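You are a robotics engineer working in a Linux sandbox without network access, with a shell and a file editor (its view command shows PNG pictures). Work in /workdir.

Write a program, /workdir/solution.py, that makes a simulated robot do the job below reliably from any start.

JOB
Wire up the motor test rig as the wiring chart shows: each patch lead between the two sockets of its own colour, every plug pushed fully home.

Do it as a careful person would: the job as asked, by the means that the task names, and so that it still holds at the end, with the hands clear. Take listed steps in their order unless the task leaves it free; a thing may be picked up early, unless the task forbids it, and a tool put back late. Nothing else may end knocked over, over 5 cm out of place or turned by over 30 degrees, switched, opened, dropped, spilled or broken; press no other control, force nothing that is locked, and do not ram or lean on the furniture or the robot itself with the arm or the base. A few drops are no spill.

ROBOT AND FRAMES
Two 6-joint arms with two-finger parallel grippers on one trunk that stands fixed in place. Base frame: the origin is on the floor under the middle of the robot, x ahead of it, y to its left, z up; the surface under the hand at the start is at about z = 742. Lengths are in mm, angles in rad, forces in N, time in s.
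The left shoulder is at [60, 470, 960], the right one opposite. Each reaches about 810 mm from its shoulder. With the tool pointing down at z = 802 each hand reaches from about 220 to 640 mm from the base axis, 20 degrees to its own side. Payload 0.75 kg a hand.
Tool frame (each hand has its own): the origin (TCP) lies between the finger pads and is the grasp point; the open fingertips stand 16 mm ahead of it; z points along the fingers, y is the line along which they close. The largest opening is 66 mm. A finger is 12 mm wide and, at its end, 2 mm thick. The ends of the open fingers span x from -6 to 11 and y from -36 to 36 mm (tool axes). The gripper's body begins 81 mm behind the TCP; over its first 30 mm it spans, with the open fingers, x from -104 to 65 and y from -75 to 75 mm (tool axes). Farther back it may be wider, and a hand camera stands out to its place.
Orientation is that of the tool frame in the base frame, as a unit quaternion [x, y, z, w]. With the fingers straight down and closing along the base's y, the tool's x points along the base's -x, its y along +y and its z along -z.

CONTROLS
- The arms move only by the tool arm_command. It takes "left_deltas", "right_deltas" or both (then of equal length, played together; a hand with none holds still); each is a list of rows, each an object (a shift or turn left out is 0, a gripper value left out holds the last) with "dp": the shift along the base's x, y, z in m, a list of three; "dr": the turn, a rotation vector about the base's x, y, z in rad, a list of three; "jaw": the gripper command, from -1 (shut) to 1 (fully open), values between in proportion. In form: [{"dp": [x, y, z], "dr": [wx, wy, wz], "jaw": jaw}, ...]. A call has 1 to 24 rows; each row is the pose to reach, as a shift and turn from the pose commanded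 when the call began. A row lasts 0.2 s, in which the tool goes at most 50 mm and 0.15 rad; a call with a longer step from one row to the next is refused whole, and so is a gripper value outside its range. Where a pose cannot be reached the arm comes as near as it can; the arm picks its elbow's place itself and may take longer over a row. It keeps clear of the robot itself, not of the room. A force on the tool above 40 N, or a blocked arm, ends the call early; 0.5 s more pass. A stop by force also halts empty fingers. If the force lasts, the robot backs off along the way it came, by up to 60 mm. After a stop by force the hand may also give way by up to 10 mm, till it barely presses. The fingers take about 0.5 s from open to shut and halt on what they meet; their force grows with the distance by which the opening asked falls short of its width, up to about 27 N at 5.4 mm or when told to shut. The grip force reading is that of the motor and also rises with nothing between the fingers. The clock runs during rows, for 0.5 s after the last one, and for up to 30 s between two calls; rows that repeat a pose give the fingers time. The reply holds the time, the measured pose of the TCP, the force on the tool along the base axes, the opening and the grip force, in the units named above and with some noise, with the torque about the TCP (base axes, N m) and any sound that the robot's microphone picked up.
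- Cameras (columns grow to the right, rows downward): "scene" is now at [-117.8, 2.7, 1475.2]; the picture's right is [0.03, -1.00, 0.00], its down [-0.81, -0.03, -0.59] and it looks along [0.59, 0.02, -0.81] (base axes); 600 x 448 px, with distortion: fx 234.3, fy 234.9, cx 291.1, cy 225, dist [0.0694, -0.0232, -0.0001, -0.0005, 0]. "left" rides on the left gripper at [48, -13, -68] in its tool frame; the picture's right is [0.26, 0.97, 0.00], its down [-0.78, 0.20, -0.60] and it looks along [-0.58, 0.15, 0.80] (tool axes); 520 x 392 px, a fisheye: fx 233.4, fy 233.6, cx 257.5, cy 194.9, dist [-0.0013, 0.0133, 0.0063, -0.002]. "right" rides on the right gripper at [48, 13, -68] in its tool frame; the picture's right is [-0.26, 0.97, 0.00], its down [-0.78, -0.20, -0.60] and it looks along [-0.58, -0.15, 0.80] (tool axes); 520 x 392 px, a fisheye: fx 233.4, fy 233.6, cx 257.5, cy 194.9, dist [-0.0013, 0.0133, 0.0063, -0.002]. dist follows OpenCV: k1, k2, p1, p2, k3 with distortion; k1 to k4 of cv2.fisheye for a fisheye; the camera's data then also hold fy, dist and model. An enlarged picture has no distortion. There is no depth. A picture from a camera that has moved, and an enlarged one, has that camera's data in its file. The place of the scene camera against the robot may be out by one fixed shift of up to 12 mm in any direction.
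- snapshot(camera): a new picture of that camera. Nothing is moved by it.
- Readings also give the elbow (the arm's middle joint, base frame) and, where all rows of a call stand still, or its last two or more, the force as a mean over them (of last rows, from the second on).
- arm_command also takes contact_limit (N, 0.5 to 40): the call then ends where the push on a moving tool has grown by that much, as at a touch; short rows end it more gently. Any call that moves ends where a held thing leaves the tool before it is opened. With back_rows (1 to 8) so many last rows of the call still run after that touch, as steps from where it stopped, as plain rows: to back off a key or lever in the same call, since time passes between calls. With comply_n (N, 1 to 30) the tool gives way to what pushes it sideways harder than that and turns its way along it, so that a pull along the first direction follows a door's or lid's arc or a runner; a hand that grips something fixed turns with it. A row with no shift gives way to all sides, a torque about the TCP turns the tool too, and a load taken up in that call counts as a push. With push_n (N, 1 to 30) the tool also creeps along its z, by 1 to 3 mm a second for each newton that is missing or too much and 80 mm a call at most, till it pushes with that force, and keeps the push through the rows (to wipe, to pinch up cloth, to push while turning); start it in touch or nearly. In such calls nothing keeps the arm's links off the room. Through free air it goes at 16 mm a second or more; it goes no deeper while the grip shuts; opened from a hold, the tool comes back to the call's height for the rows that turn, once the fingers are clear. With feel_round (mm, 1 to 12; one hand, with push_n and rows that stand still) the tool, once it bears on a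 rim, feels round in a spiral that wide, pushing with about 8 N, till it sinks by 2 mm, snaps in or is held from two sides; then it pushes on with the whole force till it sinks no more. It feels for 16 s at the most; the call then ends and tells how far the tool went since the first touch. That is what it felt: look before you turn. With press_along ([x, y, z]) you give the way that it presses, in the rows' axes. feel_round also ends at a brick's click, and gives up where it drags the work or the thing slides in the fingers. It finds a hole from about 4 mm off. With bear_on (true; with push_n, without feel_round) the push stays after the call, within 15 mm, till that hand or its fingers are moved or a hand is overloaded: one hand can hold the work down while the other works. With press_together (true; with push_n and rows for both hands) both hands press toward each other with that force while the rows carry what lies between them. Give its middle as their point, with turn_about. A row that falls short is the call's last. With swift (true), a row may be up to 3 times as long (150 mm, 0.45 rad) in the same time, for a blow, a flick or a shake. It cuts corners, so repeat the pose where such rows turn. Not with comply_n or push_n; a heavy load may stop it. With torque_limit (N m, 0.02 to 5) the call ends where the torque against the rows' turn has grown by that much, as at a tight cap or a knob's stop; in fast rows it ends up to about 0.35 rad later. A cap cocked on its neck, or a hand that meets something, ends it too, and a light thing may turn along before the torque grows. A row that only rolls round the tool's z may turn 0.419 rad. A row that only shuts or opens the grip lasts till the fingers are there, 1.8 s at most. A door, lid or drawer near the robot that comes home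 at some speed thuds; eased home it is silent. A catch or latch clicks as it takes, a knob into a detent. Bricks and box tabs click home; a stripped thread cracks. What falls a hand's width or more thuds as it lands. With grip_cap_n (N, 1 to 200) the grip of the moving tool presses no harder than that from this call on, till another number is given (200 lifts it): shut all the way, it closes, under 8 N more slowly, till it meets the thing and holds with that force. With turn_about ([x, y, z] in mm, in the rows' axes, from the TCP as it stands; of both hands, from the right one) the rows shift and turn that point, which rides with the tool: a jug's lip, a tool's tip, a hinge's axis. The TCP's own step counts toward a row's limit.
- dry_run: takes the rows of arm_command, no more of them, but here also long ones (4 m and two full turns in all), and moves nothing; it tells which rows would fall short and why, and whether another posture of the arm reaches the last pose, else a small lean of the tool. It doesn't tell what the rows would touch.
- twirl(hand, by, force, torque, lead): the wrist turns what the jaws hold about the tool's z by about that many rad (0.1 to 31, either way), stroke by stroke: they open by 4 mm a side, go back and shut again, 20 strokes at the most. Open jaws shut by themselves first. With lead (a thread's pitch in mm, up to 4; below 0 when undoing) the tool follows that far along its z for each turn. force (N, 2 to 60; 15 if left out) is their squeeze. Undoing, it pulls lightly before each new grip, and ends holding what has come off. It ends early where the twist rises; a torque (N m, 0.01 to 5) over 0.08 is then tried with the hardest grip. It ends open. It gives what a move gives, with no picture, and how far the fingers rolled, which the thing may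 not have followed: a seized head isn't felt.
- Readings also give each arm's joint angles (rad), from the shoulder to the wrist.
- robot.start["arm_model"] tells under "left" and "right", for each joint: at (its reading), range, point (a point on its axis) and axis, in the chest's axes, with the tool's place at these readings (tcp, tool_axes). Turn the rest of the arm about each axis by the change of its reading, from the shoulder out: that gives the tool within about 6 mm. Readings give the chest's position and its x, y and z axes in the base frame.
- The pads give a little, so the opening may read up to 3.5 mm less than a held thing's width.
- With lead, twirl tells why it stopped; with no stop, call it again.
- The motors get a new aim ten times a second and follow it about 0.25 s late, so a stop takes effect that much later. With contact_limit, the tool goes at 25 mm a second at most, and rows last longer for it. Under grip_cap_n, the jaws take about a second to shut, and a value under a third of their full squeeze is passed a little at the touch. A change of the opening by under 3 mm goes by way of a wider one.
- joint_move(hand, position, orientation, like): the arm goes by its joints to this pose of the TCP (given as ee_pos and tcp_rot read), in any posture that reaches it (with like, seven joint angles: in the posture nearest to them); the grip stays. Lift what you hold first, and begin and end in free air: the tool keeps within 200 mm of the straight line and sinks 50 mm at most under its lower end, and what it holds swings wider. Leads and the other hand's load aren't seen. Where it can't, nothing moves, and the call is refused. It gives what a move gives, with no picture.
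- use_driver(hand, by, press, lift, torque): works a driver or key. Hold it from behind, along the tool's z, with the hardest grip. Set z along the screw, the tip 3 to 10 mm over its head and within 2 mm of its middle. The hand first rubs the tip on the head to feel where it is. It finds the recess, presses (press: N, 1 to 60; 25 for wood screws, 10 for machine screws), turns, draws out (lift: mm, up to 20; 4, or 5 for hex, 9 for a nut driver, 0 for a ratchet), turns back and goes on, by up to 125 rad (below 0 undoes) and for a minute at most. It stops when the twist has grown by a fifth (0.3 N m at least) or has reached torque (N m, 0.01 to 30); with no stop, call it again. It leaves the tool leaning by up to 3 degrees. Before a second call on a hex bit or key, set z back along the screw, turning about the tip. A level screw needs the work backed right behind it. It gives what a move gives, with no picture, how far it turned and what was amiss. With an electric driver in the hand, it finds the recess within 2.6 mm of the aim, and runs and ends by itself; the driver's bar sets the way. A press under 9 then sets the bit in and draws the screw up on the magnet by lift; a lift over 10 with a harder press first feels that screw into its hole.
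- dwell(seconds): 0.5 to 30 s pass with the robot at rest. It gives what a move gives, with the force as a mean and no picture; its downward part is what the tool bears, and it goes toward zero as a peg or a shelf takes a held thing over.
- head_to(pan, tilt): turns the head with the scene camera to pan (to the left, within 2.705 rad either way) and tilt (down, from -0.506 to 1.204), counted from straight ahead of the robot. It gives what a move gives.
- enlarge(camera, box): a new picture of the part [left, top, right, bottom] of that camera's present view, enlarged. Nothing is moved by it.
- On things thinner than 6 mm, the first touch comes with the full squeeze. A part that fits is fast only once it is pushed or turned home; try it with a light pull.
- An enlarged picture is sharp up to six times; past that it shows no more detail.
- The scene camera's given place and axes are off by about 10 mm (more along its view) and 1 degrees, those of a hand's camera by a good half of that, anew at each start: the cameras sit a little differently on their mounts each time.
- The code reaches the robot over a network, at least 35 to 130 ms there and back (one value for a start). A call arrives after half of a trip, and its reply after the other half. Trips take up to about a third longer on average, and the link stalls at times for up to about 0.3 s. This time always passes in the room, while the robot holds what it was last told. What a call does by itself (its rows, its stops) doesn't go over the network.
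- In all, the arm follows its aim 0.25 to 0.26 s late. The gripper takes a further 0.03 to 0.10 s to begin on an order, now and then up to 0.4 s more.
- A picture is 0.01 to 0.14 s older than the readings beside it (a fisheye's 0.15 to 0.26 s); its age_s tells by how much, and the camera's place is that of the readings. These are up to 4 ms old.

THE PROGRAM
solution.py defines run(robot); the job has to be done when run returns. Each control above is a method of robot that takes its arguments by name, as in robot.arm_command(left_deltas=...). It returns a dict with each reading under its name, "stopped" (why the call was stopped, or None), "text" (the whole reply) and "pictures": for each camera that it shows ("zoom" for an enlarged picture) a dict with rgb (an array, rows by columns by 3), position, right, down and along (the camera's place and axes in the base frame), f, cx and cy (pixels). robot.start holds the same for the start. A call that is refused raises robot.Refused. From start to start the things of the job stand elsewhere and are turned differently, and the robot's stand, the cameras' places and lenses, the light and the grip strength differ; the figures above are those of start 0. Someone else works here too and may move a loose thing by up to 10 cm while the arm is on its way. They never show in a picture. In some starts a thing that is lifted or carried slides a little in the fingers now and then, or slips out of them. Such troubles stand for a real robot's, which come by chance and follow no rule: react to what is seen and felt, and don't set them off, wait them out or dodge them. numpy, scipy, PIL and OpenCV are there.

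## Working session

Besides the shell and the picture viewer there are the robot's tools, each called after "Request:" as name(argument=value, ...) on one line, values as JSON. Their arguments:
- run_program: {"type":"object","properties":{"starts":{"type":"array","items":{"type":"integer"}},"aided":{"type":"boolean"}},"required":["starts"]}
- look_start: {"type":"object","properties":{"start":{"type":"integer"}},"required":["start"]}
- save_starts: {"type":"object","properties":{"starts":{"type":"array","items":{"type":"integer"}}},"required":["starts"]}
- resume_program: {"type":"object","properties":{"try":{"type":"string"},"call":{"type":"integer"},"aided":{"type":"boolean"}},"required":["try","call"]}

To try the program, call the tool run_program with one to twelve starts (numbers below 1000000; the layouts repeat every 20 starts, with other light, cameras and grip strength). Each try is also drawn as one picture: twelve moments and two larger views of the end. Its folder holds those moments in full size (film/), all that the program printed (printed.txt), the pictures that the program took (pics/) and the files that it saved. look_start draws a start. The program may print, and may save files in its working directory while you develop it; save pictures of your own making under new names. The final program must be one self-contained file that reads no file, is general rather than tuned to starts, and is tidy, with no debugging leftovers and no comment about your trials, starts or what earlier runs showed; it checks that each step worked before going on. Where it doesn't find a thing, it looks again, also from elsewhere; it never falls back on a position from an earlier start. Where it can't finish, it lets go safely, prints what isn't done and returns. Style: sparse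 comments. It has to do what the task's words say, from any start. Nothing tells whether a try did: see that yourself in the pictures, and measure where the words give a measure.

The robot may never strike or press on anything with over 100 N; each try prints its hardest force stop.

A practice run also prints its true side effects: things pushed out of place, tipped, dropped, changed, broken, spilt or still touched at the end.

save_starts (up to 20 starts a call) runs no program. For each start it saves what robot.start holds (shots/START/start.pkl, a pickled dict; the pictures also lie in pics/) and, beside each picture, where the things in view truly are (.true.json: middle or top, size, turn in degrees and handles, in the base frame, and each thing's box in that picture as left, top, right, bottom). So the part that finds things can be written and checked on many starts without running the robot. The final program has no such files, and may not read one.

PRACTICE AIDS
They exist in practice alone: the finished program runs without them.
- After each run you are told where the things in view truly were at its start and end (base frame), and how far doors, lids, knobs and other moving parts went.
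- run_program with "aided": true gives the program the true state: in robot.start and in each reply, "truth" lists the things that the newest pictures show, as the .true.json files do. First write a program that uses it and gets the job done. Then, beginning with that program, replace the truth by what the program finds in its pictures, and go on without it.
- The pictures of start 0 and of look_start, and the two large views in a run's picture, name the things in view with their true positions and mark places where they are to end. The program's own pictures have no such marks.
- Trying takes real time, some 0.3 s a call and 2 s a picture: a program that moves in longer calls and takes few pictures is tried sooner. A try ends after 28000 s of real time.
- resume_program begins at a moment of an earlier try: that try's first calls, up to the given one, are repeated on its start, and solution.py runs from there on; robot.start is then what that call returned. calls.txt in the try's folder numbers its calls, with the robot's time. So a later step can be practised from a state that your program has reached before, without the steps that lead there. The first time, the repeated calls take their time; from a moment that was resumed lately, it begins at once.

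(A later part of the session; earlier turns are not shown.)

```bash
cd /workdir && cat dev/p2_arm.py dev/p3_plug.py
```

```text
from p1_geo import *
#--

TRUNK = 198  # a low wrist has to keep this far ahead of the base axis


def finger(gap, side, length=30):
    """Corners of the last part of a finger in the tool frame; the first is the tip nearest to the camera."""
    edges = (6, -0.2, 0, 0.03), (6, 0.133, 0.8, 0.607), (-6, -0.133, 0, 0.03), (-6, -0.133, 0.8, 0.607)
    return np.array([[x + dx * s, side * (gap / 2 + y + dy * s), 16 - s] for s in (0, length) for x, dx, y, dy in edges])


def fingertips(gap):
    return np.array([finger(gap, side)[0] for side in (1, -1)])


def find_fingertip(view, tool, gap, side, reach):
    """The ray to a fingertip in the axes of an enlarged picture, or None."""
    corners = view.project(apply(tool, finger(gap, side)))
    n, m = int(view.f[0] * 0.07), int(view.f[0] * reach / 90)
    centre = np.round(corners[0])

    def window(k):
        return grid(centre, np.array([0, 1]), np.arange(-k, k + 1), np.array([1, 0]), np.arange(-k, k + 1))
    shape = sigmoid(-depth_in(window(n), corners) / 0.6).astype(np.float32)
    grey = view.at(window(n + m))[0].max(-1)
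    p = peak(cv2.matchTemplate(np.minimum(grey, 0.8 * mat_colour(view.rgb)[1]), shape, cv2.TM_CCOEFF_NORMED))
    if p is None or p[2] < 0.85:
        return None
    return unit(np.r_[(corners[0] + [p[1] - m, p[0] - m] - view.c) / view.f, 1])


def turns(axes, points, angles):
    """The transforms of turns about lines, for arrays of them."""
    R = Rot.from_rotvec((axes * angles[..., None]).reshape(-1, 3)).as_matrix().reshape(*angles.shape, 3, 3)
    T = np.zeros((*angles.shape, 4, 4))
    T[..., :3, :3], T[..., 3, 3] = R, 1
    T[..., :3, 3] = points - (R @ points[..., None])[..., 0]
    return T


class Geometry:
    """An arm's kinematics, and a model of how its true pose departs from its readings, learnt from its camera."""
    JOINTS = [0, 1, 3, 4, 5, 6]
    # Base shift, joint offsets, joint give under load, joint gains, camera shift and turn.
    SPREAD = np.r_[15, 15, 3, [0.035] * 6, [0.012] * 6, [0.004] * 6, [5] * 3, [0.009] * 3]

    def __init__(self, start, hand):
        model, chest = start['arm_model'][hand], np.array(start['chest position'])
        self.q0 = np.array(model['at'])[self.JOINTS]
        self.points = np.array(model['point'])[self.JOINTS] + chest
        self.axes = unit(np.array(model['axis'])[self.JOINTS])
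        self.tool0 = frame(Rot.from_matrix(np.array(model['tool_axes']).T).as_matrix(), np.array(model['tcp']) + chest)
        self.wrist = apply(inverse(self.tool0), self.points[4])
        _, axes, points = self.chain(np.zeros(6))
        upper, fore = points[2] - points[1], points[4] - points[2]
        self.signs, self.links = np.round(axes.sum(1)), np.linalg.norm([upper, fore], axis=1)
        self.crook = np.arctan2(upper[0], upper[2])
        self.mount = inverse(read_pose(start, hand)) @ View(start['pictures'][hand]).told
        self.x = np.zeros(len(self.SPREAD))
        self.postures, self.sights, self.tips = [], [], []

    def chain(self, q):
        T, axes, points = np.eye(4), [], []
        for a, p, step in zip(self.axes, self.points, turns(self.axes, self.points, q - self.q0)):
            axes.append(T[:3, :3] @ a)
            points.append(apply(T, p))
            T = T @ step
        return T @ self.tool0, np.array(axes), np.array(points)

    def angles(self, read):
        """The joint angles for a pose, with the elbow up and the wrist bent forward."""
        d = apply(read, self.wrist) - self.points[1]
        reach, lean, yaw = np.linalg.norm(d), np.arctan2(np.hypot(d[0], d[1]), d[2]), np.arctan2(d[1], d[0])
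        up, down = np.arccos(np.clip((self.links ** 2 + reach ** 2 - self.links[::-1] ** 2) / (2 * self.links * reach), -1, 1))
        M = (rot(Z * yaw) @ rot(Y * (lean + down))).T @ read[:3, :3]
        return self.signs * [yaw, lean - up - self.crook, up + down + self.crook,
                             np.arctan2(M[1, 2], M[0, 2]), np.arccos(np.clip(M[2, 2], -1, 1)), np.arctan2(M[2, 1], -M[2, 0])]

    def strain(self, goal, leeway=0.0):
        """The cost of a true pose near full stretch or a straight wrist; infinite where the arm mustn't go."""
        read = self.to_read(goal, 1)
        q, reach = np.abs(self.angles(read)), np.linalg.norm(apply(read, self.wrist) - self.points[1])
        x, _, z = apply(goal, self.wrist)
        if max((abs(reach - 394) - 194) / 150, abs(q[4] - 1.15) - 0.9, q[3] - 2.3, q[5] - 2.8) > leeway or (x < TRUNK and z < 960):
            return np.inf
        return max(reach - 545, 0) / 30 + max(0.45 - q[4], 0) * 5

    def posture(self, q):
        T, axes, points = self.chain(q)
        load = np.array([(points[4] + T[:3, 3]) / 2] * 3 + [T[:3, 3]] * 3)
        return axes, points, np.cross(axes, load - points)[:, 2] / 300, q - self.q0

    @staticmethod
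    def departure(x, axes, points, lever, q):
        steps = turns(axes, points, x[3:9] + x[9:15] * lever + x[15:21] * q)
        T = frame(p=x[:3])
        for i in range(6):
            T = T @ steps[..., i, :, :]
        return T

    def true(self, read, q):
        return self.departure(self.x, *self.posture(q)) @ read

    def to_read(self, goal, rounds=3):
        read = goal
        for _ in range(rounds):
            read = inverse(self.departure(self.x, *self.posture(self.angles(read)))) @ goal
        return read

    def place(self, view, q):
        """Corrects a hand picture's pose, and notes the true pose of the tool in it."""
        view.q, view.read = q, view.told @ inverse(self.mount)
        view.tool = self.true(view.read, q)
        view.T = view.tool @ nudge(self.mount, self.x[21:])
        return view

    def saw(self, view, found, known):
        """Notes that things at the `known` places show where the view would put `found`."""
        if len(known):
            self.postures.append((*self.posture(view.q), view.read))
        for a, b in zip(found, known):
            ray = view.local(a)
            self.sights.append((len(self.postures) - 1, unit(ray), b, (0.15 + np.linalg.norm(ray) / 1000) / np.linalg.norm(ray)))

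    def learn(self):
        tip_rays, tip_places = np.reshape(self.tips, (-1, 2, 3)).transpose(1, 0, 2)
        if self.sights:
            *posture, read = map(np.array, zip(*self.postures))
            index, rays, places, noise = map(np.array, zip(*self.sights))

        def cost(y):
            x = y * self.SPREAD
            mount = nudge(self.mount, x[21:])
            e = (unit(apply(inverse(mount), tip_places)) - tip_rays) / 0.001
            if self.sights:
                T = (self.departure(x, *posture) @ read @ mount)[index]
                seen = unit(((places - T[:, :3, 3])[:, None] @ T[:, :3, :3])[:, 0])
                e = np.r_[(seen - rays) / noise[:, None], e]
            size = (e * e).sum(1, keepdims=True) / 4 + 1e-9
            return np.r_[(e * np.sqrt(2 * (np.sqrt(1 + size) - 1) / size)).ravel(), y]
        fit = least_squares(cost, self.x / self.SPREAD, xtol=1e-4, ftol=1e-4, max_nfev=30)
        self.x = fit.x * self.SPREAD
        self.fit = fit  #dbg


def read_pose(reply, hand):
    return frame(Rot.from_quat(reply[hand + '_tcp_rot']).as_matrix(), reply[hand + '_ee_pos'])
from p2_arm import *
#--

# Points of a plug seen from above: along, across, whether they show its colour, weight.
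PATTERN = np.array([(a, b, 1, 1) for a in (-11.5, -6, 0, 6, 11.5) for b in (-3.5, 0, 3.5)]
                   + [(a, b, 1, 1) for a in (-17, -23) for b in (-1.3, 1.3)] + [(-29, 0, 1, 2)]
                   + [(a, b, 0, 1.5) for a in (17.5, 22) for b in (-3, 0, 3)]
                   + [(a, b, 0, 0.5) for a in (-10, 0, 10) for b in (-8, 8)]
                   + [(a, b, 0, 0.5) for a in (-19, -25) for b in (-6.5, 6.5)], float)
Fit = namedtuple('Fit', 'pose share misfit')


def lying(x, y, yaw):
    return frame(rot(Z * yaw), (x, y, LYING_Z))


def heading(T):
    return np.arctan2(T[1, 0], T[0, 0])


def dragged(plug, grip, pull):
    """Where a plug comes to lie when a point of its cable is drawn along."""
    place = plug[:2, 3]
    length = np.linalg.norm(place - grip[:2])
    for head in np.linspace(grip, grip + pull, 6)[1:, :2]:
        way = unit(place - head)
        place = head + length * way
    return lying(*place, np.arctan2(way[1], way[0]))


class TopView:
    """The table as seen from above at the height of lying plugs, a pixel to a millimetre."""

    def __init__(self, views, low, high):
        self.low = np.array(low, float)
        self.P = grid(np.r_[self.low, LYING_Z], X, np.arange(high[0] - low[0]), Y, np.arange(high[1] - low[1]))
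        self.rgb, seen = mosaic(views, self.P)
        self.mat, self.views = mat_colour(self.rgb[seen]), views
        member = memberships(self.rgb, self.mat, COLOURS + ['mat'])
        bare = cv2.blur(member.pop('mat') * seen, (3, 3)) > 0.8
        table = cv2.morphologyEx(bare.astype(np.uint8), cv2.MORPH_CLOSE, np.ones((45, 45))) * seen
        self.table = table.astype(np.float32)
        self.member = {c: m * table for c, m in member.items()}
        self.solid = {c: cv2.morphologyEx(m, cv2.MORPH_OPEN, np.ones((2, 2))) for c, m in self.member.items()}
        self.solid['black'] = np.minimum(1.5 * cv2.dilate(self.solid['black'], np.ones((3, 3))), 1)
        beside = {c: cv2.dilate(cv2.erode(m, np.ones((2, 2))), np.ones((6, 6))) > 0.5 for c, m in self.member.items()}
        for c, lighter in SHADE_OF.items():
            self.solid[c] = self.solid[c] * ~np.any([beside[other] for other in lighter], 0)
        self.leads = sum(self.solid.values())

    def best_view(self, point):
        return min(self.views, key=lambda v: np.abs(v.project(point) / v.rgb.shape[1::-1] - 0.5).max())

    def read(self, im, xy):
        uv = (xy - self.low)[..., ::-1].astype(np.float32)
        return cv2.remap(im, uv.reshape(len(uv), -1, 2), None, cv2.INTER_LINEAR).reshape(xy.shape[:-1])

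    def plugs(self, colour, allowed=True, least=0.55):
        """Plugs of a colour as (score, pose), the best first."""
        member = cv2.morphologyEx(self.member[colour], cv2.MORPH_CLOSE, np.ones((3, 3)))
        core = cv2.blur(member, (7, 7)) * allowed
        spots = (core > 0.55) & (core >= cv2.dilate(core, np.ones((5, 5))) - 0.12)
        spots[::2, ::2] = spots[1::2, 1::2] = False
        places = self.P[spots][np.argsort(-core[spots])[:1200], :2]
        if not len(places):
            return []
        yaws = np.arange(0, 2 * np.pi, np.pi / 24)
        offsets = np.stack([PATTERN[:, :2] @ rot(Z * a)[:2, :2].T for a in yaws])
        sign = PATTERN[:, 3] * (2 * PATTERN[:, 2] - 1)
        score = self.read(member, places[:, None, None] + offsets) @ sign / sign[sign > 0].sum()
        found = []
        while score.max() > least and len(found) < 5:
            i, j = np.unravel_index(np.argmax(score), score.shape)
            pose = lying(*places[i], yaws[j])
            found.append((score[i, j], pose))
            d = np.abs((places - places[i]) @ pose[:2, :2])
            score[(d[:, 0] < 24) & (d[:, 1] < 8)] = 0
        return found

    def covered(self, im, pose, along, across):
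        """The mean of a map over a patch that is given in a lying pose's axes."""
        return self.read(im, apply(pose, grid(np.zeros(3), X, along, Y, across))[..., :2]).mean()

    def on_table(self, point, margin):
        """Whether the mat goes on for a margin on either side of a point."""
        return self.covered(self.table, lying(365, point[1], 0), np.arange(-40, 41, 10), [-margin, margin]) > 0.7

    def follow(self, colour, xy, yaw):
        """Follows a cable in steps of 4 mm, also under others. Returns lying poses that point the way that it goes on."""
        own, turns = np.minimum(1.4 * cv2.GaussianBlur(self.solid[colour], (0, 0), 1), 1), np.linspace(-0.9, 0.9, 13)
        paths, scores, best = np.array([[[*xy, yaw]]]), np.zeros(1), (0, [])
        while paths.shape[1] < CABLE / 4 + 20 and scores[0] > best[0] - 8:
            yaws = paths[:, -1, 2:] + turns
            ends = paths[:, -1:, :2] + 4 * np.dstack([np.cos(yaws), np.sin(yaws)])
            fresh = (((ends[:, :, None] - paths[:, None, :-3, :2]) ** 2).sum(-1) > 64).all(-1)
            gain = np.maximum(self.read(own, ends) * fresh, 0.5 * self.read(self.leads, ends)) - 0.5 - 0.9 * np.abs(turns)
            steps, totals = np.dstack([ends, yaws]).reshape(-1, 3), (scores[:, None] + gain).ravel()
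            order = np.argsort(-totals)
            kept = order[np.sort(np.unique(np.round(steps[order] / [3, 3, 0.35]) @ [1e6, 1e3, 1], return_index=True)[1])[:120]]
            paths, scores = np.concatenate([paths[kept // len(turns)], steps[kept, None]], 1), totals[kept]
            if scores[0] > best[0]:
                best = scores[0], paths[0, 1:]
        return [lying(*step) for step in best[1]]


CHAMFER = 0.35
RIMS = [(BARREL_END, BARREL_R - CHAMFER), (-BARREL_END, BARREL_R - CHAMFER), (-BARREL_END, TAIL_R[0]), (TAIL_END, TAIL_R[1]),
        (TAIL_END, 1.8), (TAIL_END - 8, 1.8), (PIN_END, 2), (BARREL_END, 2)]


def plug_bodies(pose):
    """The barrel, tail, cable stub and pin of a plug, each as the points of its two rims."""
    a = np.arange(0, 2 * np.pi, np.pi / 8)
    rims = [np.c_[np.full(len(a), s), r * np.cos(a), r * np.sin(a)] for s, r in RIMS]
    return [apply(pose, np.r_[rims[i], rims[i + 1]]) for i in (0, 2, 4, 6)]


def outline(view, pose):
    """Points of a plug's coloured silhouette in its own frame, with their outward normals in the picture."""
    eye = apply(inverse(pose), view.T[:3, 3])
    angle = np.arctan2(eye[2], eye[1])
    round_ = angle + np.arange(0, 2 * np.pi, np.pi / 16)

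    def points(s, r, a):
        return np.stack(np.broadcast_arrays(s, r * np.cos(a), r * np.sin(a)), -1)

    def shown(P):
        return view.project(apply(pose, P))
    rims = [points(s, r, round_) for s, r in RIMS]
    hulls = [view.project(body) for body in plug_bodies(pose)]
    P, along, part = [], [], []
    for i, count, swell in ((0, 8, CHAMFER), (2, 5, 0)):
        s, r = (np.linspace(RIMS[i], RIMS[i + 1], count + 2)[1:-1] + [0, swell]).T
        for side in (1, -1):
            P.append(points(s, r, angle + side * np.arccos(np.minimum(r / np.hypot(*eye[1:]), 1))))
            along.append(np.tile(X, (count, 1)))
            part += [i // 2] * count
    for i in (0, 1, 3):
        P.append(rims[i])
        along.append(np.cross(X, unit(rims[i] * [0, 1, 1])))
        part += [i // 2] * len(round_)
    P, along, part = np.concatenate(P), np.concatenate(along), np.array(part)
    uv = shown(P)
    normal = unit(shown(P + 0.1 * along) - uv)[:, ::-1] * [1, -1]
    normal *= np.sign(((uv - np.array([h.mean(0) for h in hulls])[part]) * normal).sum(1))[:, None]
    scale = view.f[0] / np.linalg.norm(eye)
    depth = np.array([depth_in(uv + normal * 0.35 * scale, h) for h in hulls])
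    keep = (depth.max(0) < 0) & (depth[part, np.arange(len(P))] < -0.25 * scale)
    return P[keep], normal[keep], scale


def fit_plug(view, colour, pose, spread, mat, covers=(), reaches=(3.5, 2, 1.2, 0.8)):
    """Fits a plug's silhouette. `spread` is the doubt of its pose in its own axes: three shifts, pitch and yaw.
    `covers` are bodies that hide it, or only blend with a black plug if marked as behind it.
    The share is that of the visible outline which lies on an edge of its colour."""
    def moved(y):
        x = y * spread
        return pose @ frame(rot([0, x[3], x[4]]), x[:3])
    y = np.zeros(5)
    for reach in reaches:
        P, normal, scale = outline(view, moved(y))
        uv = view.project(apply(moved(y), P))
        clear = np.ones(len(P), bool)
        for corners, behind in covers:
            if not behind or colour == 'black':
                clear &= depth_in(uv, view.project(corners)) < -0.6 * scale
        P, normal, uv = P[clear], normal[clear], uv[clear]
        if len(P) < 10:
            return Fit(pose, 0, np.inf)
        step = max(0.1 * scale, 0.5)
        w, n = max(int(0.4 * scale / step), 2), int(reach * scale / step) + 2
        t = np.arange(-n - w, n + w + 1) * step
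        rgb, ok = view.at(uv[:, None] + t[:, None] * normal[:, None])
        member = memberships(rgb, mat, [colour])[colour]
        value = np.dstack([rgb / mat, member])
        sums = np.cumsum(np.pad(value, ((0, 0), (1, 0), (0, 0))), 1) / w
        inner, outer = sums[:, w:-w - 1] - sums[:, :-2 * w - 1], sums[:, 2 * w + 1:] - sums[:, w + 1:-w]
        contrast = np.linalg.norm((inner - outer)[..., :3], axis=-1)
        edge = np.sqrt(contrast) * np.maximum(inner - outer, 0)[..., 3] * np.exp(-0.3 * (t[w:-w] / t[-w]) ** 2) * ok[:, w:-w]
        best = np.clip(edge.argmax(1), 1, 2 * n - 1)
        rows = np.arange(len(P))
        near = np.clip(best[:, None] + np.arange(-w // 2, w // 2 + 2), 0, 2 * n)
        weight = contrast[rows[:, None], near] ** 6 + 1e-12
        target = uv + normal * ((t[w:-w][near] * weight).sum(1) / weight.sum(1) + 0.25 * scale * (colour == 'black'))[:, None]
        good = edge[rows, best] > 0.12
        if good.sum() < 8:
            return Fit(pose, 0, np.inf)
        noise = max(0.12 * scale, 0.4)

        def misfit(y):
            return ((view.project(apply(moved(y), P)) - target) * normal).sum(1)[good] / noise
        trust = np.ones(good.sum())
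        for _ in range(5):
            e = misfit(y)
            J = np.stack([(misfit(y + 1e-3 * d) - e) / 1e-3 for d in np.eye(5)], 1)
            y = y - np.linalg.solve(0.25 * (J.T * trust) @ J + np.eye(5), 0.25 * (J.T * trust) @ e + y)
            trust = 1 / (1 + (misfit(y) / (1 + reach)) ** 2)
    e = misfit(y)
    return Fit(moved(y), (np.abs(e) < 3).sum() / len(P), (np.log1p(e * e).sum() + 2.5 * (len(P) - len(e))) / len(P))


def standing_out(view, socket):
    """How far the plug in a socket stands out, from the shading at its rims; None if they don't show."""
    outs, a = np.arange(-1.5, 12, 0.1), np.linspace(-0.7, 0.7, 9)
    arc, score = np.c_[0 * a, np.sin(a), np.cos(a)], 0
    for (s, r), shade, sign in ((RIMS[0], 0.2, 1), (RIMS[1], 1.4, -1), (RIMS[3], -0.4, -1)):
        P = socket + (s - BARREL_END - shade - outs)[:, None, None] * X + r * arc
        near, far = (np.log(view.sample(P + d * X)[0].mean(-1) + 15) for d in (-0.8, 0.8))
        score += sign * np.median(near - far, 1)
    return outs[score.argmax()] if score.max() > 0.55 else None


def overlaid(view, colour, pose, mat, covers):
    """The share of the barrel's visible side that other leads cover. Thin streaks are gloss."""
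    eye = apply(inverse(pose), view.T[:3, 3])
    a = np.arctan2(eye[2], eye[1]) + np.linspace(-0.8, 0.8, 9)
    uv = view.project(apply(pose, np.arange(-13, 14, 0.5)[:, None, None] * X + BARREL_R * np.c_[0 * a, np.cos(a), np.sin(a)]))
    shown = np.all([depth_in(uv, view.project(corners)) < -4 for corners, _ in covers], 0)
    things = np.pad(strange(view.at(uv)[0], mat, colour) * shown, 1)
    return cv2.morphologyEx(things, cv2.MORPH_OPEN, np.ones((3, 3))).sum() / max(shown.sum(), 1)
```

```bash
cd /workdir && cat dev/p4_hand.py dev/p5_bench.py
```

```text
from p3_plug import *
#--


def attitude(yaw, tilt):
    """Fingers down and leaning forward by `tilt` degrees."""
    return rot(Z * yaw) @ rot(-Y * np.radians(tilt)) @ np.diag([-1.0, 1, -1])


def enlarge(robot, camera, lens, pose, points, margin=0):
    lens.T = pose
    uv, size = lens.project(np.asarray(points, float)), np.array(lens.rgb.shape[1::-1])
    low, high = np.clip(uv.min(0) - margin, 0, size - 40), np.clip(uv.max(0) + margin, 40, size)
    box = [int(v) for v in (*low, *np.maximum(high, low + 40))]
    return View(robot.enlarge(camera=camera, box=box)['pictures']['zoom'])


def steps_to(a, b):
    """Poses from one to another, no farther apart than a row may go."""
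    d = difference(b, a)
    count = int(max(np.linalg.norm(d[:3]) / 48, np.linalg.norm(d[3:]) / 0.14)) + 1
    return [nudge(a, d * (i + 1) / count) for i in range(count)]


class Arm(Geometry):
    """Moves a hand to true poses, making up for the sag and the friction of its joints."""
    STIFFNESS = np.array([74, 230, 230, 40, 72, 14]) * 1000.0

    def __init__(self, robot, hand):
        super().__init__(robot.start, hand)
        self.robot, self.hand, self.side = robot, hand, 1 if hand == 'left' else -1
        self.lens = View(robot.start['pictures'][hand])
        self.snapped = False
        self.update(robot.start)
        self.start_afresh()

    def update(self, reply):
        self.read = read_pose(reply, self.hand)
        self.q = np.array(reply[self.hand + '_joint angles'])[self.JOINTS]
        self.gap = reply[self.hand + '_finger_gap']
        self.snapped |= 'snap' in str(reply.get('heard'))
        if reply.get('stopped'):
            log('STOP', reply['stopped'])  #dbg
            self.start_afresh()
        self.force = np.array(reply.get(self.hand + '_mean force') or reply[self.hand + '_wrist_force'])  #dbg
        DBG['t'] = reply['clock']  #dbg

    def start_afresh(self):
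        self.slack, self.load = np.zeros(6), np.zeros(6)
        self.aim = self.command(self.read)

    @property
    def pose(self):
        return self.true(self.read, self.q)

    def play(self, q):
        """Half the width of the band in which friction holds each joint."""
        _, axes, points = self.chain(q)
        return np.array([5, 2.5 - 0.023 * np.cross(axes[1], points[4] - points[1])[2], 6.3, 1.2, 1.4, 4]) / 1000

    def command(self, read, load=np.zeros(6)):
        """The command that holds the tool at this reading while it exerts a force and a torque."""
        q = self.angles(read)
        T, axes, points = self.chain(q)
        elbow, wrist, tool = (np.cross(axes, c - points)[:, 2] / 1e6 for c in (points[2], points[4], T[:3, 3]))
        sag = np.array([0, 75 * elbow[1] - 46 * wrist[1] + 46 * tool[1], 46 * wrist[2] + 2 * tool[2], 55 * tool[3], 62 * tool[4], 0])
        give = np.c_[np.cross(axes, T[:3, 3] - points), axes] @ load / self.STIFFNESS
        return nudge(read, difference(self.chain(q + sag + self.slack * self.play(q) + give)[0], T))

    def line(self, a, b, speed, least):
        """Rows along a straight line. Where the wrist swings far, the hand turns as its joints would by themselves."""
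        d, qa, qb = difference(b, a), self.angles(a), self.angles(b)

        def at(share):
            T = nudge(a, d * share)
            return frame(self.chain(qa + share * (qb - qa))[0][:3, :3], T[:3, 3]) if np.abs(qb - qa)[3:].max() > 0.7 else T
        turn = max(np.linalg.norm(difference(at(s + 0.125), at(s))[3:]) for s in np.arange(0, 1, 0.125)) * 8
        size = max(np.linalg.norm(d[:3]) / 34, turn / 0.1, least) / speed
        steps = np.r_[0.5, np.ones(int(size)), 0.5, 0.2] if size > 1 else np.ones(2)
        return [at(share) for share in np.cumsum(steps) / steps.sum()]

    def move(self, *goals, gap=None, speed=1.0, rest=1, touch=False, load=np.zeros(6)):
        """Goes through the goals, taking up a load on the way. Returns whether nothing stopped it or held it back."""
        path, aims = [self.read], []
        for goal in goals:
            path += self.line(path[-1], self.to_read(goal), speed, np.abs(load - self.load)[:3].max() / 6)
        q = np.array([self.angles(T) for T in path])
        for T, step, now in zip(path[1:], np.diff(q, axis=0), np.linspace(self.load, load, len(path))[1:]):
            self.slack = np.clip(self.slack + np.clip(step / 6e-4, -1, 1), -1, 1)
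            aims += steps_to(aims[-1] if aims else self.aim, self.command(T, now))
        self.load = load
        aims += aims[-1:] * rest
        for first in range(0, len(aims), 24):
            rows = [dict(dp=list(d[:3] / 1000), dr=list(d[3:])) for d in (difference(a, self.aim) for a in aims[first:first + 24])]
            if gap is not None:
                rows[0]['jaw'] = gap / 33 - 1
            reply = self.robot.arm_command(**{self.hand + '_deltas': rows})
            self.aim = aims[first + len(rows) - 1]
            self.update(reply)
            note('move', hand=self.hand, goal=path[-1], read=self.read, q=self.q, slack=self.slack, rows=rows, reply=reply)  #dbg
            if 'out of reach' in reply['text']:
                log('SHORT', self.read[:3, 3])  #dbg
                self.start_afresh()
                if "robot's body" in reply['text']:
                    self.update(self.robot.arm_command(**{self.hand + '_deltas': [dict(dp=[0.015, 0, 0])]}))
                    self.start_afresh()
                return False
            if reply['stopped']:
                return False
        there = np.linalg.norm(difference(path[-1], self.read)[:3]) < 9
        if not there: log('HELD BACK', difference(path[-1], self.read)[:3], touch)  #dbg
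        if not touch and (there or self.gap > 14):
            if np.linalg.norm(difference(path[-1], path[0])[:3]) < 45:
                self.slack = np.clip(self.slack + (q[-1] - self.angles(self.read)) / self.play(q[-1]), -1, 1)
            self.aim = self.command(self.read)
        return there

    def settle(self, goal, tolerance):
        """Corrects until the fingertips are within a tolerance of the goal's, for each of the tool's axes.
        Returns whether the way was free."""
        for _ in range(3):
            miss = apply(inverse(goal) @ self.pose, 14 * Z) - 14 * Z
            log('  settle', miss)  #dbg
            if (np.abs(miss) < tolerance).all():
                break
            if not self.move(goal):
                return False
        return True

    def unwind(self):
        """Turns the wrist back if it has flipped over."""
        q = self.angles(self.read)
        if np.abs(q - self.q).max() > 1:
            log('UNWIND', self.q)  #dbg
            with suppress(self.robot.Refused):
                self.update(self.robot.joint_move(hand=self.hand, position=list(self.read[:3, 3]), like=list(np.insert(q, 2, 0)),
                                                  orientation=list(Rot.from_matrix(self.read[:3, :3]).as_quat())))
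            self.start_afresh()

    def grip(self, gap):
        self.update(self.robot.arm_command(**{self.hand + '_deltas': [dict(jaw=gap / 33 - 1)]}))

    def snapshot(self):
        return self.place(View(self.robot.snapshot(camera=self.hand)['pictures'][self.hand]), self.q)

    def zoom(self, points, margin=0):
        eye = self.pose @ nudge(self.mount, self.x[21:])
        return self.place(enlarge(self.robot, self.hand, self.lens, eye, points, margin), self.q)

    def fingers(self, view, length=30):
        """Each finger's corners, and whether it is the one on the far side from the camera."""
        return [(apply(view.tool, finger(self.gap, side, length)), side == self.side) for side in (1, -1)]

    def see_tips(self, view, reach):
        rays = [find_fingertip(view, view.tool, self.gap, side, reach) for side in (1, -1)]
        if any(ray is None for ray in rays):
            return False
        self.tips = list(zip(rays, fingertips(self.gap)))
        self.learn()
        return True
from p4_hand import *
#--


def hand_points(gap):
    """Points on the outside of the fingers and the gripper's body, in the tool frame."""
    fingers = [finger(gap, side, length)[4:] - np.outer([0, 0, 1, 1], 0.14 * length * X)
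               for length in np.r_[0:45:3, 45:97:8] for side in (1, -1)]
    return np.concatenate(fingers + [list(product(np.linspace(-104, 65, 7), np.linspace(-75, 75, 5), (-81, -111)))])


def sockets_of(colour):
    return [k for k, (c, _) in enumerate(SOCKETS) if c == colour]


class Bench:
    """What is known of the rig and the leads."""

    def __init__(self, robot):
        self.robot, self.lens = robot, View(robot.start['pictures']['scene'])
        self.filled, self.pushed = set(), set()  # sockets with a plug; those where it was pushed home
        self.stands = defaultdict(list)  # for each socket: how far its plug has seemed to stand out
        self.missed = []  # colour and place of each plug that wasn't taken up

    def scene_views(self):
        views = [enlarge(self.robot, 'scene', self.lens, self.eye, [[x, y + d, z] for x, z in ((230, TABLE), (580, 820)) for d in (-200, 200)])
                 for y in self.middle + np.array([330, 0, -330])]
        for v in views:
            v.T = self.eye
        return views

    def survey(self):
        for pan, tilt in ((0, 0.92), (0.2, 0.8), (-0.2, 0.8), (0, 1.05)):
            self.robot.head_to(pan=pan, tilt=tilt)
            self.eye, self.middle = View(self.robot.snapshot(camera='scene')['pictures']['scene']).told, 0
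            rig = find_rig(self.scene_views())
            if rig:
                self.S, self.eye = rig
                self.face, self.middle = self.S[0, 0], self.S[:, 1].mean()
                log('rig', self.S[0])  #dbg
                return True
        return False

    def empty(self, colour):
        return [k for k in sockets_of(colour) if k not in self.filled]

    def anchors(self, colour):
        """Where this lead's cable leaves its seated plugs."""
        return [self.S[k] + (TAIL_END - BARREL_END) * X for k in sockets_of(colour) if k in self.filled]

    def look(self):
        self.top = TopView(self.scene_views(), (200, self.middle - 520), (640, self.middle + 520))
        for k in range(len(SOCKETS)):
            self.check_socket(k)
        self.loose = {colour: self.find_plugs(colour, self.top) for colour in COLOURS}
        log('stands', ' '.join('%d:%.1f' % (k, s[-1]) for k, s in self.stands.items() if s), 'proud', self.proud())  #dbg
        note('look', views=self.top.views, loose=self.loose, S=self.S, home=set(self.filled), stands=dict(self.stands))  #dbg

    def check_socket(self, k):
        socket, view = self.S[k], self.top.best_view(self.S[k])
        disc = socket + [(DISC_R + 1.5) * rot(X * a)[:, 1] for a in np.arange(0, 6.3, 0.4)]
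        fit = min((fit_plug(view, SOCKETS[k][0], frame(p=socket - (BARREL_END + out) * X), [3, 0.5, 0.05, 0.002, 0.02], self.top.mat,
                            [(disc, False)], (2, 1.2, 0.8)) for out in (0, 4, 8)), key=lambda f: f.misfit)
        if fit.share > 0.55:
            if k not in self.filled: log('FOUND IN', k, fit.share)  #dbg
            self.filled.add(k)
            out = standing_out(view, socket)
            if out is not None:
                self.stands[k].append(out)
        elif fit.share < 0.3 and k in self.filled and find_socket(view, socket, 2) is not None:
            log('CAME OUT', k, fit.share)  #dbg
            self.note_empty(k)

    def note_push(self, k):
        self.pushed.add(k)
        self.stands[k] = []

    def note_empty(self, k):
        self.filled.remove(k)
        self.pushed.discard(k)
        self.stands[k] = []

    def proud(self, limit=1):
        """The filled sockets whose plugs may stand out by more than the limit, or have crept out by half of it."""
        bias = np.median([0, 0, 0] + [stands[-1] for stands in self.stands.values() if stands])

        def out(stands):
            return stands and max(stands[-1] - min(bias, 0.7), 1.8 * (stands[-1] - np.median(stands[:3]))) > limit
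        return [k for k in sorted(self.filled) if k not in self.pushed or out(self.stands[k])]

    def misses(self, colour, plug):
        return sum(c == colour and np.linalg.norm(place - plug[:3, 3]) < 12 for c, place in self.missed)

    def find_plugs(self, colour, top):
        wanted, found = len(self.empty(colour)), []
        free = (top.P[..., 0] < self.face - 4) | (np.abs(top.P[..., 1] - self.middle) > 335)
        for score, pose in top.plugs(colour, free) if wanted else []:
            fit = fit_plug(top.best_view(pose[:3, 3]), colour, pose, [3, 2, 0.3, 0.02, 0.15], top.mat)
            if score + fit.share > 1.3:
                found.append((score + fit.share - 0.15 * self.misses(colour, fit.pose), fit.pose))
        found.sort(key=lambda f: -f[0])
        if len(found) < wanted or wanted and found[wanted - 1][0] < 1.7: log('look', colour, wanted, np.array([f[0] for f in found]))  #dbg
        return [pose for _, pose in found[:wanted]]

    def clear(self, tool, gap, margin, own=None):
        """Whether the hand keeps off the rig, what stands on it and the seated plugs."""
        P = apply(tool, hand_points(gap))
        height = np.interp(P[:, 0] - self.face, [-margin - 0.01, -margin, 25, 100, 110], [-99, 76, 95, 95, 400])
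        height += 45 * (P[:, 0] > self.face + 55) * (np.abs(P[:, 1] - self.S[-4:, 1].mean()) < 45)
        hit = (np.abs(P[:, 1] - self.middle) < 330) & (P[:, 2] < TABLE + height)
        for k in self.filled - {own}:
            d = P - self.S[k]
            hit |= (d[:, 0] > -43) & (np.hypot(d[:, 1], np.maximum(d[:, 2], 0)) < BARREL_R + 1.5) & (d[:, 2] > -12)
        x, y, z = apply(inverse(tool), (self.S[list(self.filled), None] - np.outer([5, 25, 45], X)).reshape(-1, 3)).T
        return not (hit.any() or ((x > -114) & (x < 75) & (np.abs(y) < 85) & (z < -60)).any())

    def clutter(self, colour, plug):
        """How much of each other colour lies where the fingers would close on a plug."""
        return {c: 8 * self.top.covered(m, plug, np.arange(-12, 11, 2), np.arange(-12, 13)) for c, m in self.top.solid.items() if c != colour}

    def cable(self, colour, plug):
        return self.top.follow(colour, apply(plug, TAIL_END * X)[:2], heading(plug) + np.pi)

    def across(self, colour, plug, steps):
        """For each colour, at how many of the first steps of a loose plug's cable it shows on top."""
        path = np.array([[T[:2, 3] for T in [plug] + self.cable(colour, plug)[:steps]]])
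        return {c: (self.top.read(m, path) > 0.6).sum() for c, m in self.top.solid.items()}

    def overhung(self, colour, plug):
        """Whether a lead that is plugged in hangs over a loose plug or shuts it in."""
        across = self.across(colour, plug, 20)
        return sum(share + across[c] for c, share in self.clutter(colour, plug).items() if self.anchors(c)) > 0.3

    def drapes(self, plug):
        """For each lead, how surely it will hang over this place once both its plugs are in."""
        a, b = self.S[[sockets_of(c) for c in COLOURS], 1].T
        width = (a - b) / 2 * (1 - (max(self.face - plug[0, 3], 0) / 180) ** 2)
        return dict(zip(COLOURS, sigmoid((width + 24 - np.abs(plug[1, 3] - (a + b) / 2)) / 6)))

    def crowding(self, colour, plug):
        """How unfit a place is for leaving a plug."""
        leads, own = (self.top.covered(m, plug, np.arange(-36, 37, 3), np.arange(-20, 21, 2)) for m in (self.top.leads, self.top.solid[colour]))
        hung = max(share for c, share in self.drapes(plug).items() if c != colour)
        return (12 * (leads - own) + 1.5 * hung + max(plug[0, 3] - self.face + 160, 0) / 40 + max(315 - plug[0, 3], 0) / 20
                + 1.2 * (1 - plug[0, 0]) + abs(plug[1, 3] - self.S[self.empty(colour), 1].mean()) / 300)

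    def order(self, late):
        """The leads still to do, in the order in which they get least in each other's way."""
        todo = [c for c in COLOURS if self.empty(c)]
        before = np.zeros((len(todo), len(todo)))
        for i, a in enumerate(todo):
            crowds, under = [self.clutter(a, p) for p in self.loose[a]], [self.across(a, p, 42) for p in self.loose[a]]
            for j, b in enumerate(todo):
                if a != b:
                    covers = sum(self.drapes(p)[a] * max(p[0, 3] - self.face + 190, 0) / 120 for p in self.loose[b])
                    before[i, j] = (covers + sum(2 * crowd[b] for crowd in crowds) + min(sum(n[b] for n in under), 1.5)
                                    + 4 * (a in late) + 2 * (len(self.empty(a)) > len(self.empty(b))) + 0.01 * (j < i))
        best = {(): (0, [])}
        for size in range(1, len(todo) + 1):
            for group in combinations(range(len(todo)), size):
                rests = [(i, tuple(j for j in group if j != i)) for i in group]
                best[group] = min((before[i, list(rest)].sum() + best[rest][0], [i] + best[rest][1]) for i, rest in rests)
        return [todo[i] for i in best[tuple(range(len(todo)))][1]]

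    def trace(self, colour):
        """Follows a lead toward a loose end from its seated plug, or else from where it shows best.
        Returns points of it with their distance from that end."""
        for tail in self.anchors(colour):
            ray = tail - self.eye[:3, 3]
            path = self.top.follow(colour, (tail + ray * (LYING_Z - tail[2]) / ray[2])[:2], np.pi)
            return [(pose, min(CABLE + 30, 4 * len(path)) - 4 * n) for n, pose in enumerate(path)]
        core = cv2.blur(self.top.solid[colour], (3, 3)) * (self.top.P[..., 0] < self.face - 10)
        start = self.top.P.reshape(-1, 3)[core.argmax(), :2]
        path = max((self.top.follow(colour, start, yaw) for yaw in np.arange(0, 6.3, 0.8)), key=len)
        return [(pose, 4 * (len(path) - n)) for n, pose in enumerate(path)]

    def guess_plug(self, colour):
        """Where a loose plug that doesn't show may lie: beyond the last that is seen of its cable."""
        for pose, length in self.trace(colour)[-1:]:
            return pose @ frame(p=(length - TAIL_END) * X)
        return lying(self.face - 120, self.S[sockets_of(colour), 1].mean(), 0)

    def handholds(self, colour, plug):
        """Points by which a loose plug's cable can be taken, as (cost, pose, distance from the plug)."""
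        points = [(pose, 4 * n) for n, pose in enumerate(self.cable(colour, plug), 1)] if self.loose[colour] else self.trace(colour)
        own, others = self.top.solid[colour], self.top.leads - self.top.solid[colour]
        hanging = [pose[:3, 3] for pose, _ in self.trace(colour)[:28]] if self.anchors(colour) else []
        for pose, length in points[::2]:
            if 12 < length < 180 and self.top.covered(own, pose, np.arange(-8, 9, 2), np.arange(-1, 2)) > 0.45:
                near, far = (self.top.covered(self.top.leads, pose, np.arange(-n, n + 1, 2), np.r_[-n:-3, 4:n + 1]) for n in (11, 22))
                caught = self.top.covered(others, pose, np.arange(-9, 10), np.arange(-8, 9))
                aloft = any(np.linalg.norm(pose[:3, 3] - point) < 9 for point in hanging)
                yield 15 * (near + far) + 30 * caught + 3 * aloft + abs(length - 90) / 100 + 1.5 * self.misses(colour, pose), pose, length

    def pulls(self, colour, plug):
        """Ways to draw a plug into the open by its cable, as (cost, grip, pull, where the plug comes to lie)."""
        others = sum(m * (1 if self.empty(c) else 5) for c, m in self.top.solid.items() if c != colour)
        for cost, pose, length in self.handholds(colour, plug):
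            grip = pose[:3, 3]
            for far, angle in product((40, 70, 100, 130), np.arange(0, 2 * np.pi, np.pi / 8)):
                path = lying(*grip[:2], angle)
                end, toward = apply(path, far * X), path[:3, 0] @ unit(plug[:3, 3] - grip)
                slack = all(np.linalg.norm(end - a) < CABLE - length - 25 for a in self.anchors(colour))
                if slack and 225 < end[0] < self.face - 60 and toward < 0.1 and self.top.on_table(end, 30):
                    rest = dragged(plug, grip, end - grip)
                    swept = self.top.covered(others, path, np.arange(0, far + 10, 2), np.arange(-14, 15, 2)) * far / 4
                    yield cost + swept + 1 + toward + self.crowding(colour, rest), pose, end - grip, rest
```

```bash
cd /workdir && sed -n 1,270p dev/p6_job.py
```

```text
from p5_bench import *
#--

OPEN, LET_GO = 21.0, 17.0
CARRY_Z = TABLE + 83
PIN = PIN_END - BARREL_END
TILTS = {30: 0, 22: 0.3, 38: 0.4, 15: 0.6, 45: 1, 8: 1.2}  # leans of the hand, with their costs
SEARCH = [(-0.3, 0.7), (-0.3, 0.7), (0.7, 0.3), (-1.3, 1.2), (0.4, 1.8), (-0.6, -0.6), (1.4, -0.4), (-1.9, 0)]  # outward, upward
Way = namedtuple('Way', 'cost arm tilt plug k')


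def box_round(pose, low, high):
    return apply(pose, list(product(*zip(low, high))))


def grasp_pose(plug, tilt):
    """The tool's pose with the fingertips on both sides of a plug's barrel, as low as its underside.
    Upright fingers take it farther back, to stay clear of the panel."""
    R, back = attitude(heading(plug), tilt), 5.5 + max(20 - tilt, 0) / 4
    return frame(R, plug[:3, 3] - back * rot(Z * heading(plug))[:, 0] - BARREL_R * Z - R @ [6, 0, 16])


def backed(tool, distance):
    return tool @ frame(p=-distance * Z)


def raised(tool, height):
    return shifted(tool, max(height - tool[2, 3], 0) * Z)


def holds_plug(arm):
    return 8.5 < arm.gap < 11.5


class Job:
    def __init__(self, robot):
        self.arms = [Arm(robot, 'left'), Arm(robot, 'right')]
        self.bench = Bench(robot)
        self.fails, self.stuck, self.moves, self.pushes, self.hauls = (Counter() for _ in range(5))

    def park(self):
        for arm in self.arms:
            rest = frame(attitude(0, 30), (330, 480 * arm.side, 950))
            for _ in range(3):
                if np.linalg.norm(difference(arm.pose, rest)[:3]) < 40:
                    break
                arm.move(*[raised(arm.pose, 860)] * int(arm.pose[2, 3] < 850), rest, gap=OPEN, rest=0)
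                arm.unwind()

    def see_sockets(self, arm, view, reach):
        S, hidden = self.bench.S, [corners for corners, _ in arm.fingers(view, 48)]
        found = {k: find_socket(view, S[k], reach, hidden) for k in range(len(S)) if unit(S[k] - view.T[:3, 3])[0] > 0.55}
        return {k: p for k, p in found.items() if p is not None}

    def calibrate(self, arm):
        """Learns where the hand's camera sits, then how the arm's readings depart from the sockets that it sees."""
        side, S, face = arm.side, self.bench.S, self.bench.face
        for y in (260, 200, 140, 80, 320):
            arm.move(frame(attitude(0, 6), (340, y * side, 880)), gap=OPEN)
            view = arm.zoom(apply(arm.pose, fingertips(OPEN)), 55)
            arm.mat = mat_colour(view.rgb)
            note('tips', view=view, hand=arm.hand, gap=arm.gap)  #dbg
            if arm.see_tips(view, 14) and arm.see_tips(arm.place(view, arm.q), 2):
                break
        log(arm.hand, 'mount', arm.x[21:24], y)  #dbg
        end = S[0 if side > 0 else -1, 1] * side
        stations = [(-100, min(end - 50, 250), 870, -0.2, 45), (-130, 50, 860, 0.3, 45), (-70, 20, 840, -0.3, 38),
                    (-60, end / 2, 840, -0.35, 35), (-60, end - 30, 840, 0.3, 30)]
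        views = []
        for x, y, z, yaw, most in stations:
            poses = [frame(attitude(yaw * side, tilt), (face + x, y * side, z)) for tilt in range(most, 5, -4)]
            arm.move(poses[np.argmin([arm.strain(pose) + 0.3 * i for i, pose in enumerate(poses)])], gap=66, rest=3)
            view = arm.snapshot()
            found = match_row([view], arm.mat, face, view.T[1, 3], 260, 4, 4) if len(arm.postures) < 2 else self.see_sockets(arm, view, 8)
            log(arm.hand, 'station', len(found), np.mean([found[k] - S[k] for k in found], 0) if found else '', arm.q)  #dbg
            note('station', view=view, hand=arm.hand)  #dbg
            arm.saw(view, found.values(), S[list(found)])
            arm.learn()
            views.append(view)
        arm.postures, arm.sights = [], []
        for view in views:
            found = self.see_sockets(arm, arm.place(view, view.q), 3)
            arm.saw(view, found.values(), S[list(found)])
        arm.learn()
        e = np.linalg.norm(arm.fit.fun[:-27].reshape(-1, 3), axis=1); x = arm.x  #dbg
        log(arm.hand, len(e), 'res %.1f %.1f' % (np.median(e), e.max()), 'b', x[:3], 'dq', np.degrees(x[3:9]), 'fl', np.degrees(x[10:14]), 'm', x[21:24], np.degrees(x[24:]))  #dbg
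        self.park()
        return bool(arm.tips) and len(arm.postures) > 2

    def reach_cost(self, arm, plug, tilt):
        tool = grasp_pose(plug, tilt)
        cost = TILTS[tilt] + max(arm.strain(tool), arm.strain(backed(tool, 50)))
        return cost if cost < np.inf and self.bench.clear(tool, OPEN, 6) else np.inf

    def takes(self, plug):
        """The arms and leans that reach something lying at this pose, with their costs."""
        options = [(self.reach_cost(arm, plug, tilt), arm, tilt) for arm in self.arms for tilt in TILTS]
        return sorted((o for o in options if o[0] < np.inf), key=lambda o: o[0])

    def seat_cost(self, arm, k, tool, spare=False):
        leeway, margin = (0, 3.5) if spare else (0.05, 1)
        cost = max(arm.strain(tool, leeway), arm.strain(shifted(tool, -48 * X), leeway))
        return cost if cost < np.inf and self.bench.clear(tool, LET_GO, margin, k) else np.inf

    def seat_pose(self, arm, k, held, spare=False):
        """The cheapest turn of a held plug about its pin that lets the arm seat it, as (cost, the plug's pose)."""
        seats = {roll: frame(rot(-X * np.radians(roll) * arm.side), self.bench.S[k] - BARREL_END * X) for roll in (0, 8, -8, 15, -15, 22)}
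        return min(((abs(roll) / 16 + self.seat_cost(arm, k, seat @ inverse(held), spare), seat) for roll, seat in seats.items()),
                   key=lambda o: o[0])

    def ways(self, colour, plug, k):
        """Ways to take a plug to a socket, the cheapest first. Those that need a stop on the table cost 10 more."""
        return sorted((Way(cost + min(self.seat_pose(arm, k, inverse(grasp_pose(plug, tilt)) @ plug, True)[0], 10), arm, tilt, plug, k)
                       for cost, arm, tilt in self.takes(plug)), key=lambda w: w.cost)

    def best_way(self, colour):
        bench, options = self.bench, []
        for plug, k in product(bench.loose[colour], bench.empty(colour)):
            socket, misses = bench.S[k], bench.misses(colour, plug)
            cost = 2 * sum(bench.clutter(colour, plug).values()) + 1.5 * misses + np.linalg.norm(socket - plug[:3, 3]) / 400
            for other in (p[:3, 3] for p in bench.loose[colour] if p is not plug):
                # Better not to pass over the lead's other plug, to twist the lead or to drag that plug along.
                cost += 0.7 * ((socket[1] - plug[1, 3]) * (other[1] - plug[1, 3]) > 0)
                cost += 0.5 * ((k == sockets_of(colour)[0]) != (plug[1, 3] > other[1]))
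                cost += max(np.linalg.norm(socket - other) - 0.8 * CABLE, 0) / 60
            options += [w._replace(cost=w.cost + cost + misses % 2 * (w.tilt > 20)) for w in self.ways(colour, plug, k)]
        return min(options, key=lambda w: w.cost, default=None)

    def locate(self, arm, view, colour, plug):
        """Finds a plug in a hand picture; it may lie raised on other leads."""
        fits, ray = [], self.bench.eye[:3, 3] - plug[:3, 3]
        for height in (0, 8, 16, 26):
            fits.append(fit_plug(view, colour, shifted(plug, ray * height / ray[2]), [4, 4, 2, 0.15 if height else 0.04, 0.08],
                                 arm.mat, arm.fingers(view), (5, 3, 1.5, 0.8)))
            if fits[-1].share > 0.8:
                break
        pose, share, _ = min(fits, key=lambda f: f.misfit)
        ray, height = view.T[:3, 3] - pose[:3, 3], pose[2, 3] - LYING_Z
        log('hover', colour, 'share %.2f' % share, 'h %.1f' % height, 'shift', pose[:3, 3] - plug[:3, 3], np.degrees(rotvec(pose[:3, :3] @ plug[:3, :3].T)), 'q', arm.q)  #dbg
        note('hover', view=view, hand=arm.hand, colour=colour, plug=plug, seen=pose, gap=arm.gap)  #dbg
        if share < 0.5:
            return None
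        return lying(*(pose[:3, 3] - ray * height / ray[2])[:2], heading(pose)) if height < 3.5 else pose

    def aim_fingers(self, view, colour, plug, mat):
        """Where the fingers have the most room, as (what is still in their way, shift along the plug, room left and right)."""
        along, across = np.arange(-17, 14), np.arange(-15, 15.1, 0.5)
        uv = view.project(apply(plug, grid(-3 * Z, X, along, Y, across)))
        things = strange(view.at(uv)[0], mat, colour, depth_in(uv, view.project(np.concatenate(plug_bodies(plug)))) > -0.008 * view.f[0])
        options = []
        for shift, left, right in product((0, -2.5, -5), (5, 3, 1.5), (5, 3, 1.5)):
            patch = things[np.abs(along - shift + 2) < 9][:, (across < BARREL_R + left + 2) & (across > -BARREL_R - right - 2)]
            options.append((patch.sum() / 2 - shift + 6 / left + 6 / right, shift, left, right))
        log('  room', np.array(min(options)))  #dbg
        return min(options)

    def hover(self, arm, grasp):
        above = backed(grasp, 50)
        return arm.move(raised(above, 850), above, gap=OPEN, rest=2)

    def descend(self, arm, grasp, gap, tolerance):
        if not (arm.move(backed(grasp, 15), gap=gap) and arm.settle(backed(grasp, 15), [2.5, tolerance, 4])):
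            return False
        down = arm.move(backed(grasp, 3), shifted(grasp, -2 * Z), speed=0.3, touch=True)
        high = arm.pose[2, 3] - grasp[2, 3]
        if down and high > 1.5:
            arm.move(shifted(grasp, -(2 + high) * Z), speed=0.3, touch=True)
        log('down miss', arm.pose[:3, 3] - grasp[:3, 3], 'tip z %.1f' % (apply(arm.pose, [6, 0, 16])[2] - TABLE), arm.force)  #dbg
        return down and arm.move(arm.pose, touch=True, rest=0)

    def let_go(self, arm, gap):
        arm.grip(gap)
        arm.move(backed(arm.pose, 45), rest=0)

    def release(self, arm):
        """Lowers a held plug to the table, and lets go."""
        if holds_plug(arm):
            arm.move(shifted(arm.pose, (TABLE + 1 - apply(arm.pose, [6, 0, 16])[2]) * Z), speed=0.4, touch=True)
        self.let_go(arm, OPEN)

    def pick(self, arm, colour, plug, tilt):
        """Takes hold of a loose plug. Returns its pose in the tool frame, or None."""
        if not self.hover(arm, grasp_pose(plug, tilt)):
            return None
        view = arm.zoom(np.r_[box_round(plug, (-50, -25, 0), (35, 25, 15)), apply(arm.pose, fingertips(OPEN))], 15)
        arm.mat = mat_colour(view.rgb)
        plug = self.locate(arm, view, colour, plug)
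        if plug is None:
            return None
        blocked, shift, left, right = self.aim_fingers(view, colour, plug, arm.mat)
        if blocked > 45 and self.fails[colour] < 7:
            log('covered')  #dbg
            self.stuck[colour] += 1
            return None
        gap, grasp = 2 * BARREL_R + left + right, grasp_pose(plug @ frame(p=(shift, (left - right) / 2, 0)), tilt)
        if self.bench.clear(grasp, gap, 2) and self.descend(arm, grasp, gap, 0.6 + 0.3 * min(left, right)):
            arm.grip(0)
            log('shut', arm.gap, arm.pose[:3, 3] - grasp[:3, 3], arm.force)  #dbg
            held = inverse(frame(grasp[:3, :3], [*arm.pose[:2, 3], grasp[2, 3]])) @ plug
            held[1, 3] = 0
            held = self.draw_out(arm, colour, held) if holds_plug(arm) else None
            if held is not None:
                return held
        self.let_go(arm, gap)
        return None

    def draw_out(self, arm, colour, held):
        """Draws the held plug out from under other leads. Returns how it lies in the fingers; None if a lead came along."""
        out = shifted(arm.pose, 28 * unit(arm.pose[:3, 0] * [1, 1, 0]) + 4 * Z)
        out[0, 3] = min(out[0, 3], self.bench.face - 85) + max(TRUNK - 15 - apply(out, arm.wrist)[0], 0)
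        if not (arm.move(out, rest=0, touch=True) and holds_plug(arm)):
            return None
        view, held = self.in_hand(arm, colour, held)
        share = overlaid(view, colour, view.tool @ held, arm.mat, arm.fingers(view))
        log('overlaid %.2f' % share)  #dbg
        if share > 0.07 and self.fails[colour] < 9:
            log('trapped')  #dbg
            self.stuck[colour] += 1
            return None
        return held

    def carry(self, arm, goal):
        return arm.move(raised(arm.pose, CARRY_Z), raised(goal, CARRY_Z), goal, rest=2) and holds_plug(arm)

    def in_hand(self, arm, colour, held, also=np.zeros((0, 3))):
        """Takes a picture of the held plug and of other points. Returns it, and how the plug lies in the fingers."""
        view = arm.zoom(np.r_[box_round(arm.pose @ held, (-34, -7, -7), (30, 7, 7)), also], 8)
        fits, mat = [], arm.mat * (0.55 if colour == 'white' else 1)
        for x, z, pitch in ((0, 0, 0), (5, 0, 0), (-5, 0, 0), (0, 0, 0.2), (0, 0, -0.2), (0, -4, 0), (0, 4, 0), (0, 0, 0.4), (0, 0, -0.4), (-10, 0, 0)):
            guess = view.tool @ held @ frame(rot(Y * pitch), (x, 0, z))
            fits.append(fit_plug(view, colour, guess, [2.5, 0.3, 1.5, 0.08, 0.008], mat, arm.fingers(view)))
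            if fits[-1].share > 0.85:
                break
        pose, share, _ = min(fits, key=lambda f: f.misfit)
        seen = inverse(view.tool) @ pose
        log('held' if len(also) else 'drawn', 'share %.2f' % share, (inverse(held) @ seen)[:3, 3], np.degrees(rotvec((inverse(held) @ seen)[:3, :3])), 'q', arm.q)  #dbg
        note('held' if len(also) else 'drawn', view=view, hand=arm.hand, colour=colour, held=held, seen=pose, gap=arm.gap, mat=arm.mat)  #dbg
        return view, seen if share > 0.5 else held

    def push_home(self, arm, home, tip):
        """Pushes harder as long as the pin goes on into the socket, till it snaps home. Returns its depth."""
        def depth():
            return PIN + (apply(arm.pose, tip) - apply(home, tip))[0]

        def press(force, beyond, rest):
            goal = shifted(home, max(min(depth() + beyond - PIN, 0), depth() - PIN) * X)
            free = arm.move(goal, load=force * np.r_[X, np.cross(home[:3, :3] @ tip, X)], touch=True, rest=rest)
            log('  press', force, '0', PIN * X + apply(arm.pose, tip) - apply(home, tip), np.degrees(difference(arm.pose, home)[3:]), arm.force, 'SNAP' * arm.snapped)  #dbg
            return free
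        arm.snapped = False
        for force, least in ((11, min(depth() + 2.5, 7)), (16, 8), (21, 8), (26, 8)):
            if not (press(force, 2, 3) and least < depth() < PIN + 2.5 and holds_plug(arm)) or arm.snapped:
                break
        press(2, 0, 1)
        return depth()

    def enter(self, arm, home, tip):
        """Brings the pin to the mouth of the socket, slowly enough for the joints to follow evenly."""
        def at(depth):
            return shifted(home, (depth - PIN) * X)
        if not (arm.move(at(-26), at(-12), speed=0.25) and arm.move(at(-4.5), speed=0.2)):
            return False
        log('entry', apply(arm.pose, tip) - apply(at(0), tip))  #dbg
        return arm.move(at(-1.5), at(3), speed=0.3, touch=True)

    def plug_in(self, arm, k, held):
        """Carries the held plug to its socket and pushes it in. Returns whether it is in."""
        bench, colour, socket = self.bench, SOCKETS[k][0], self.bench.S[k]
        for attempt, (dy, dz) in enumerate(SEARCH):
            cost, seat = self.seat_pose(arm, k, held)
```

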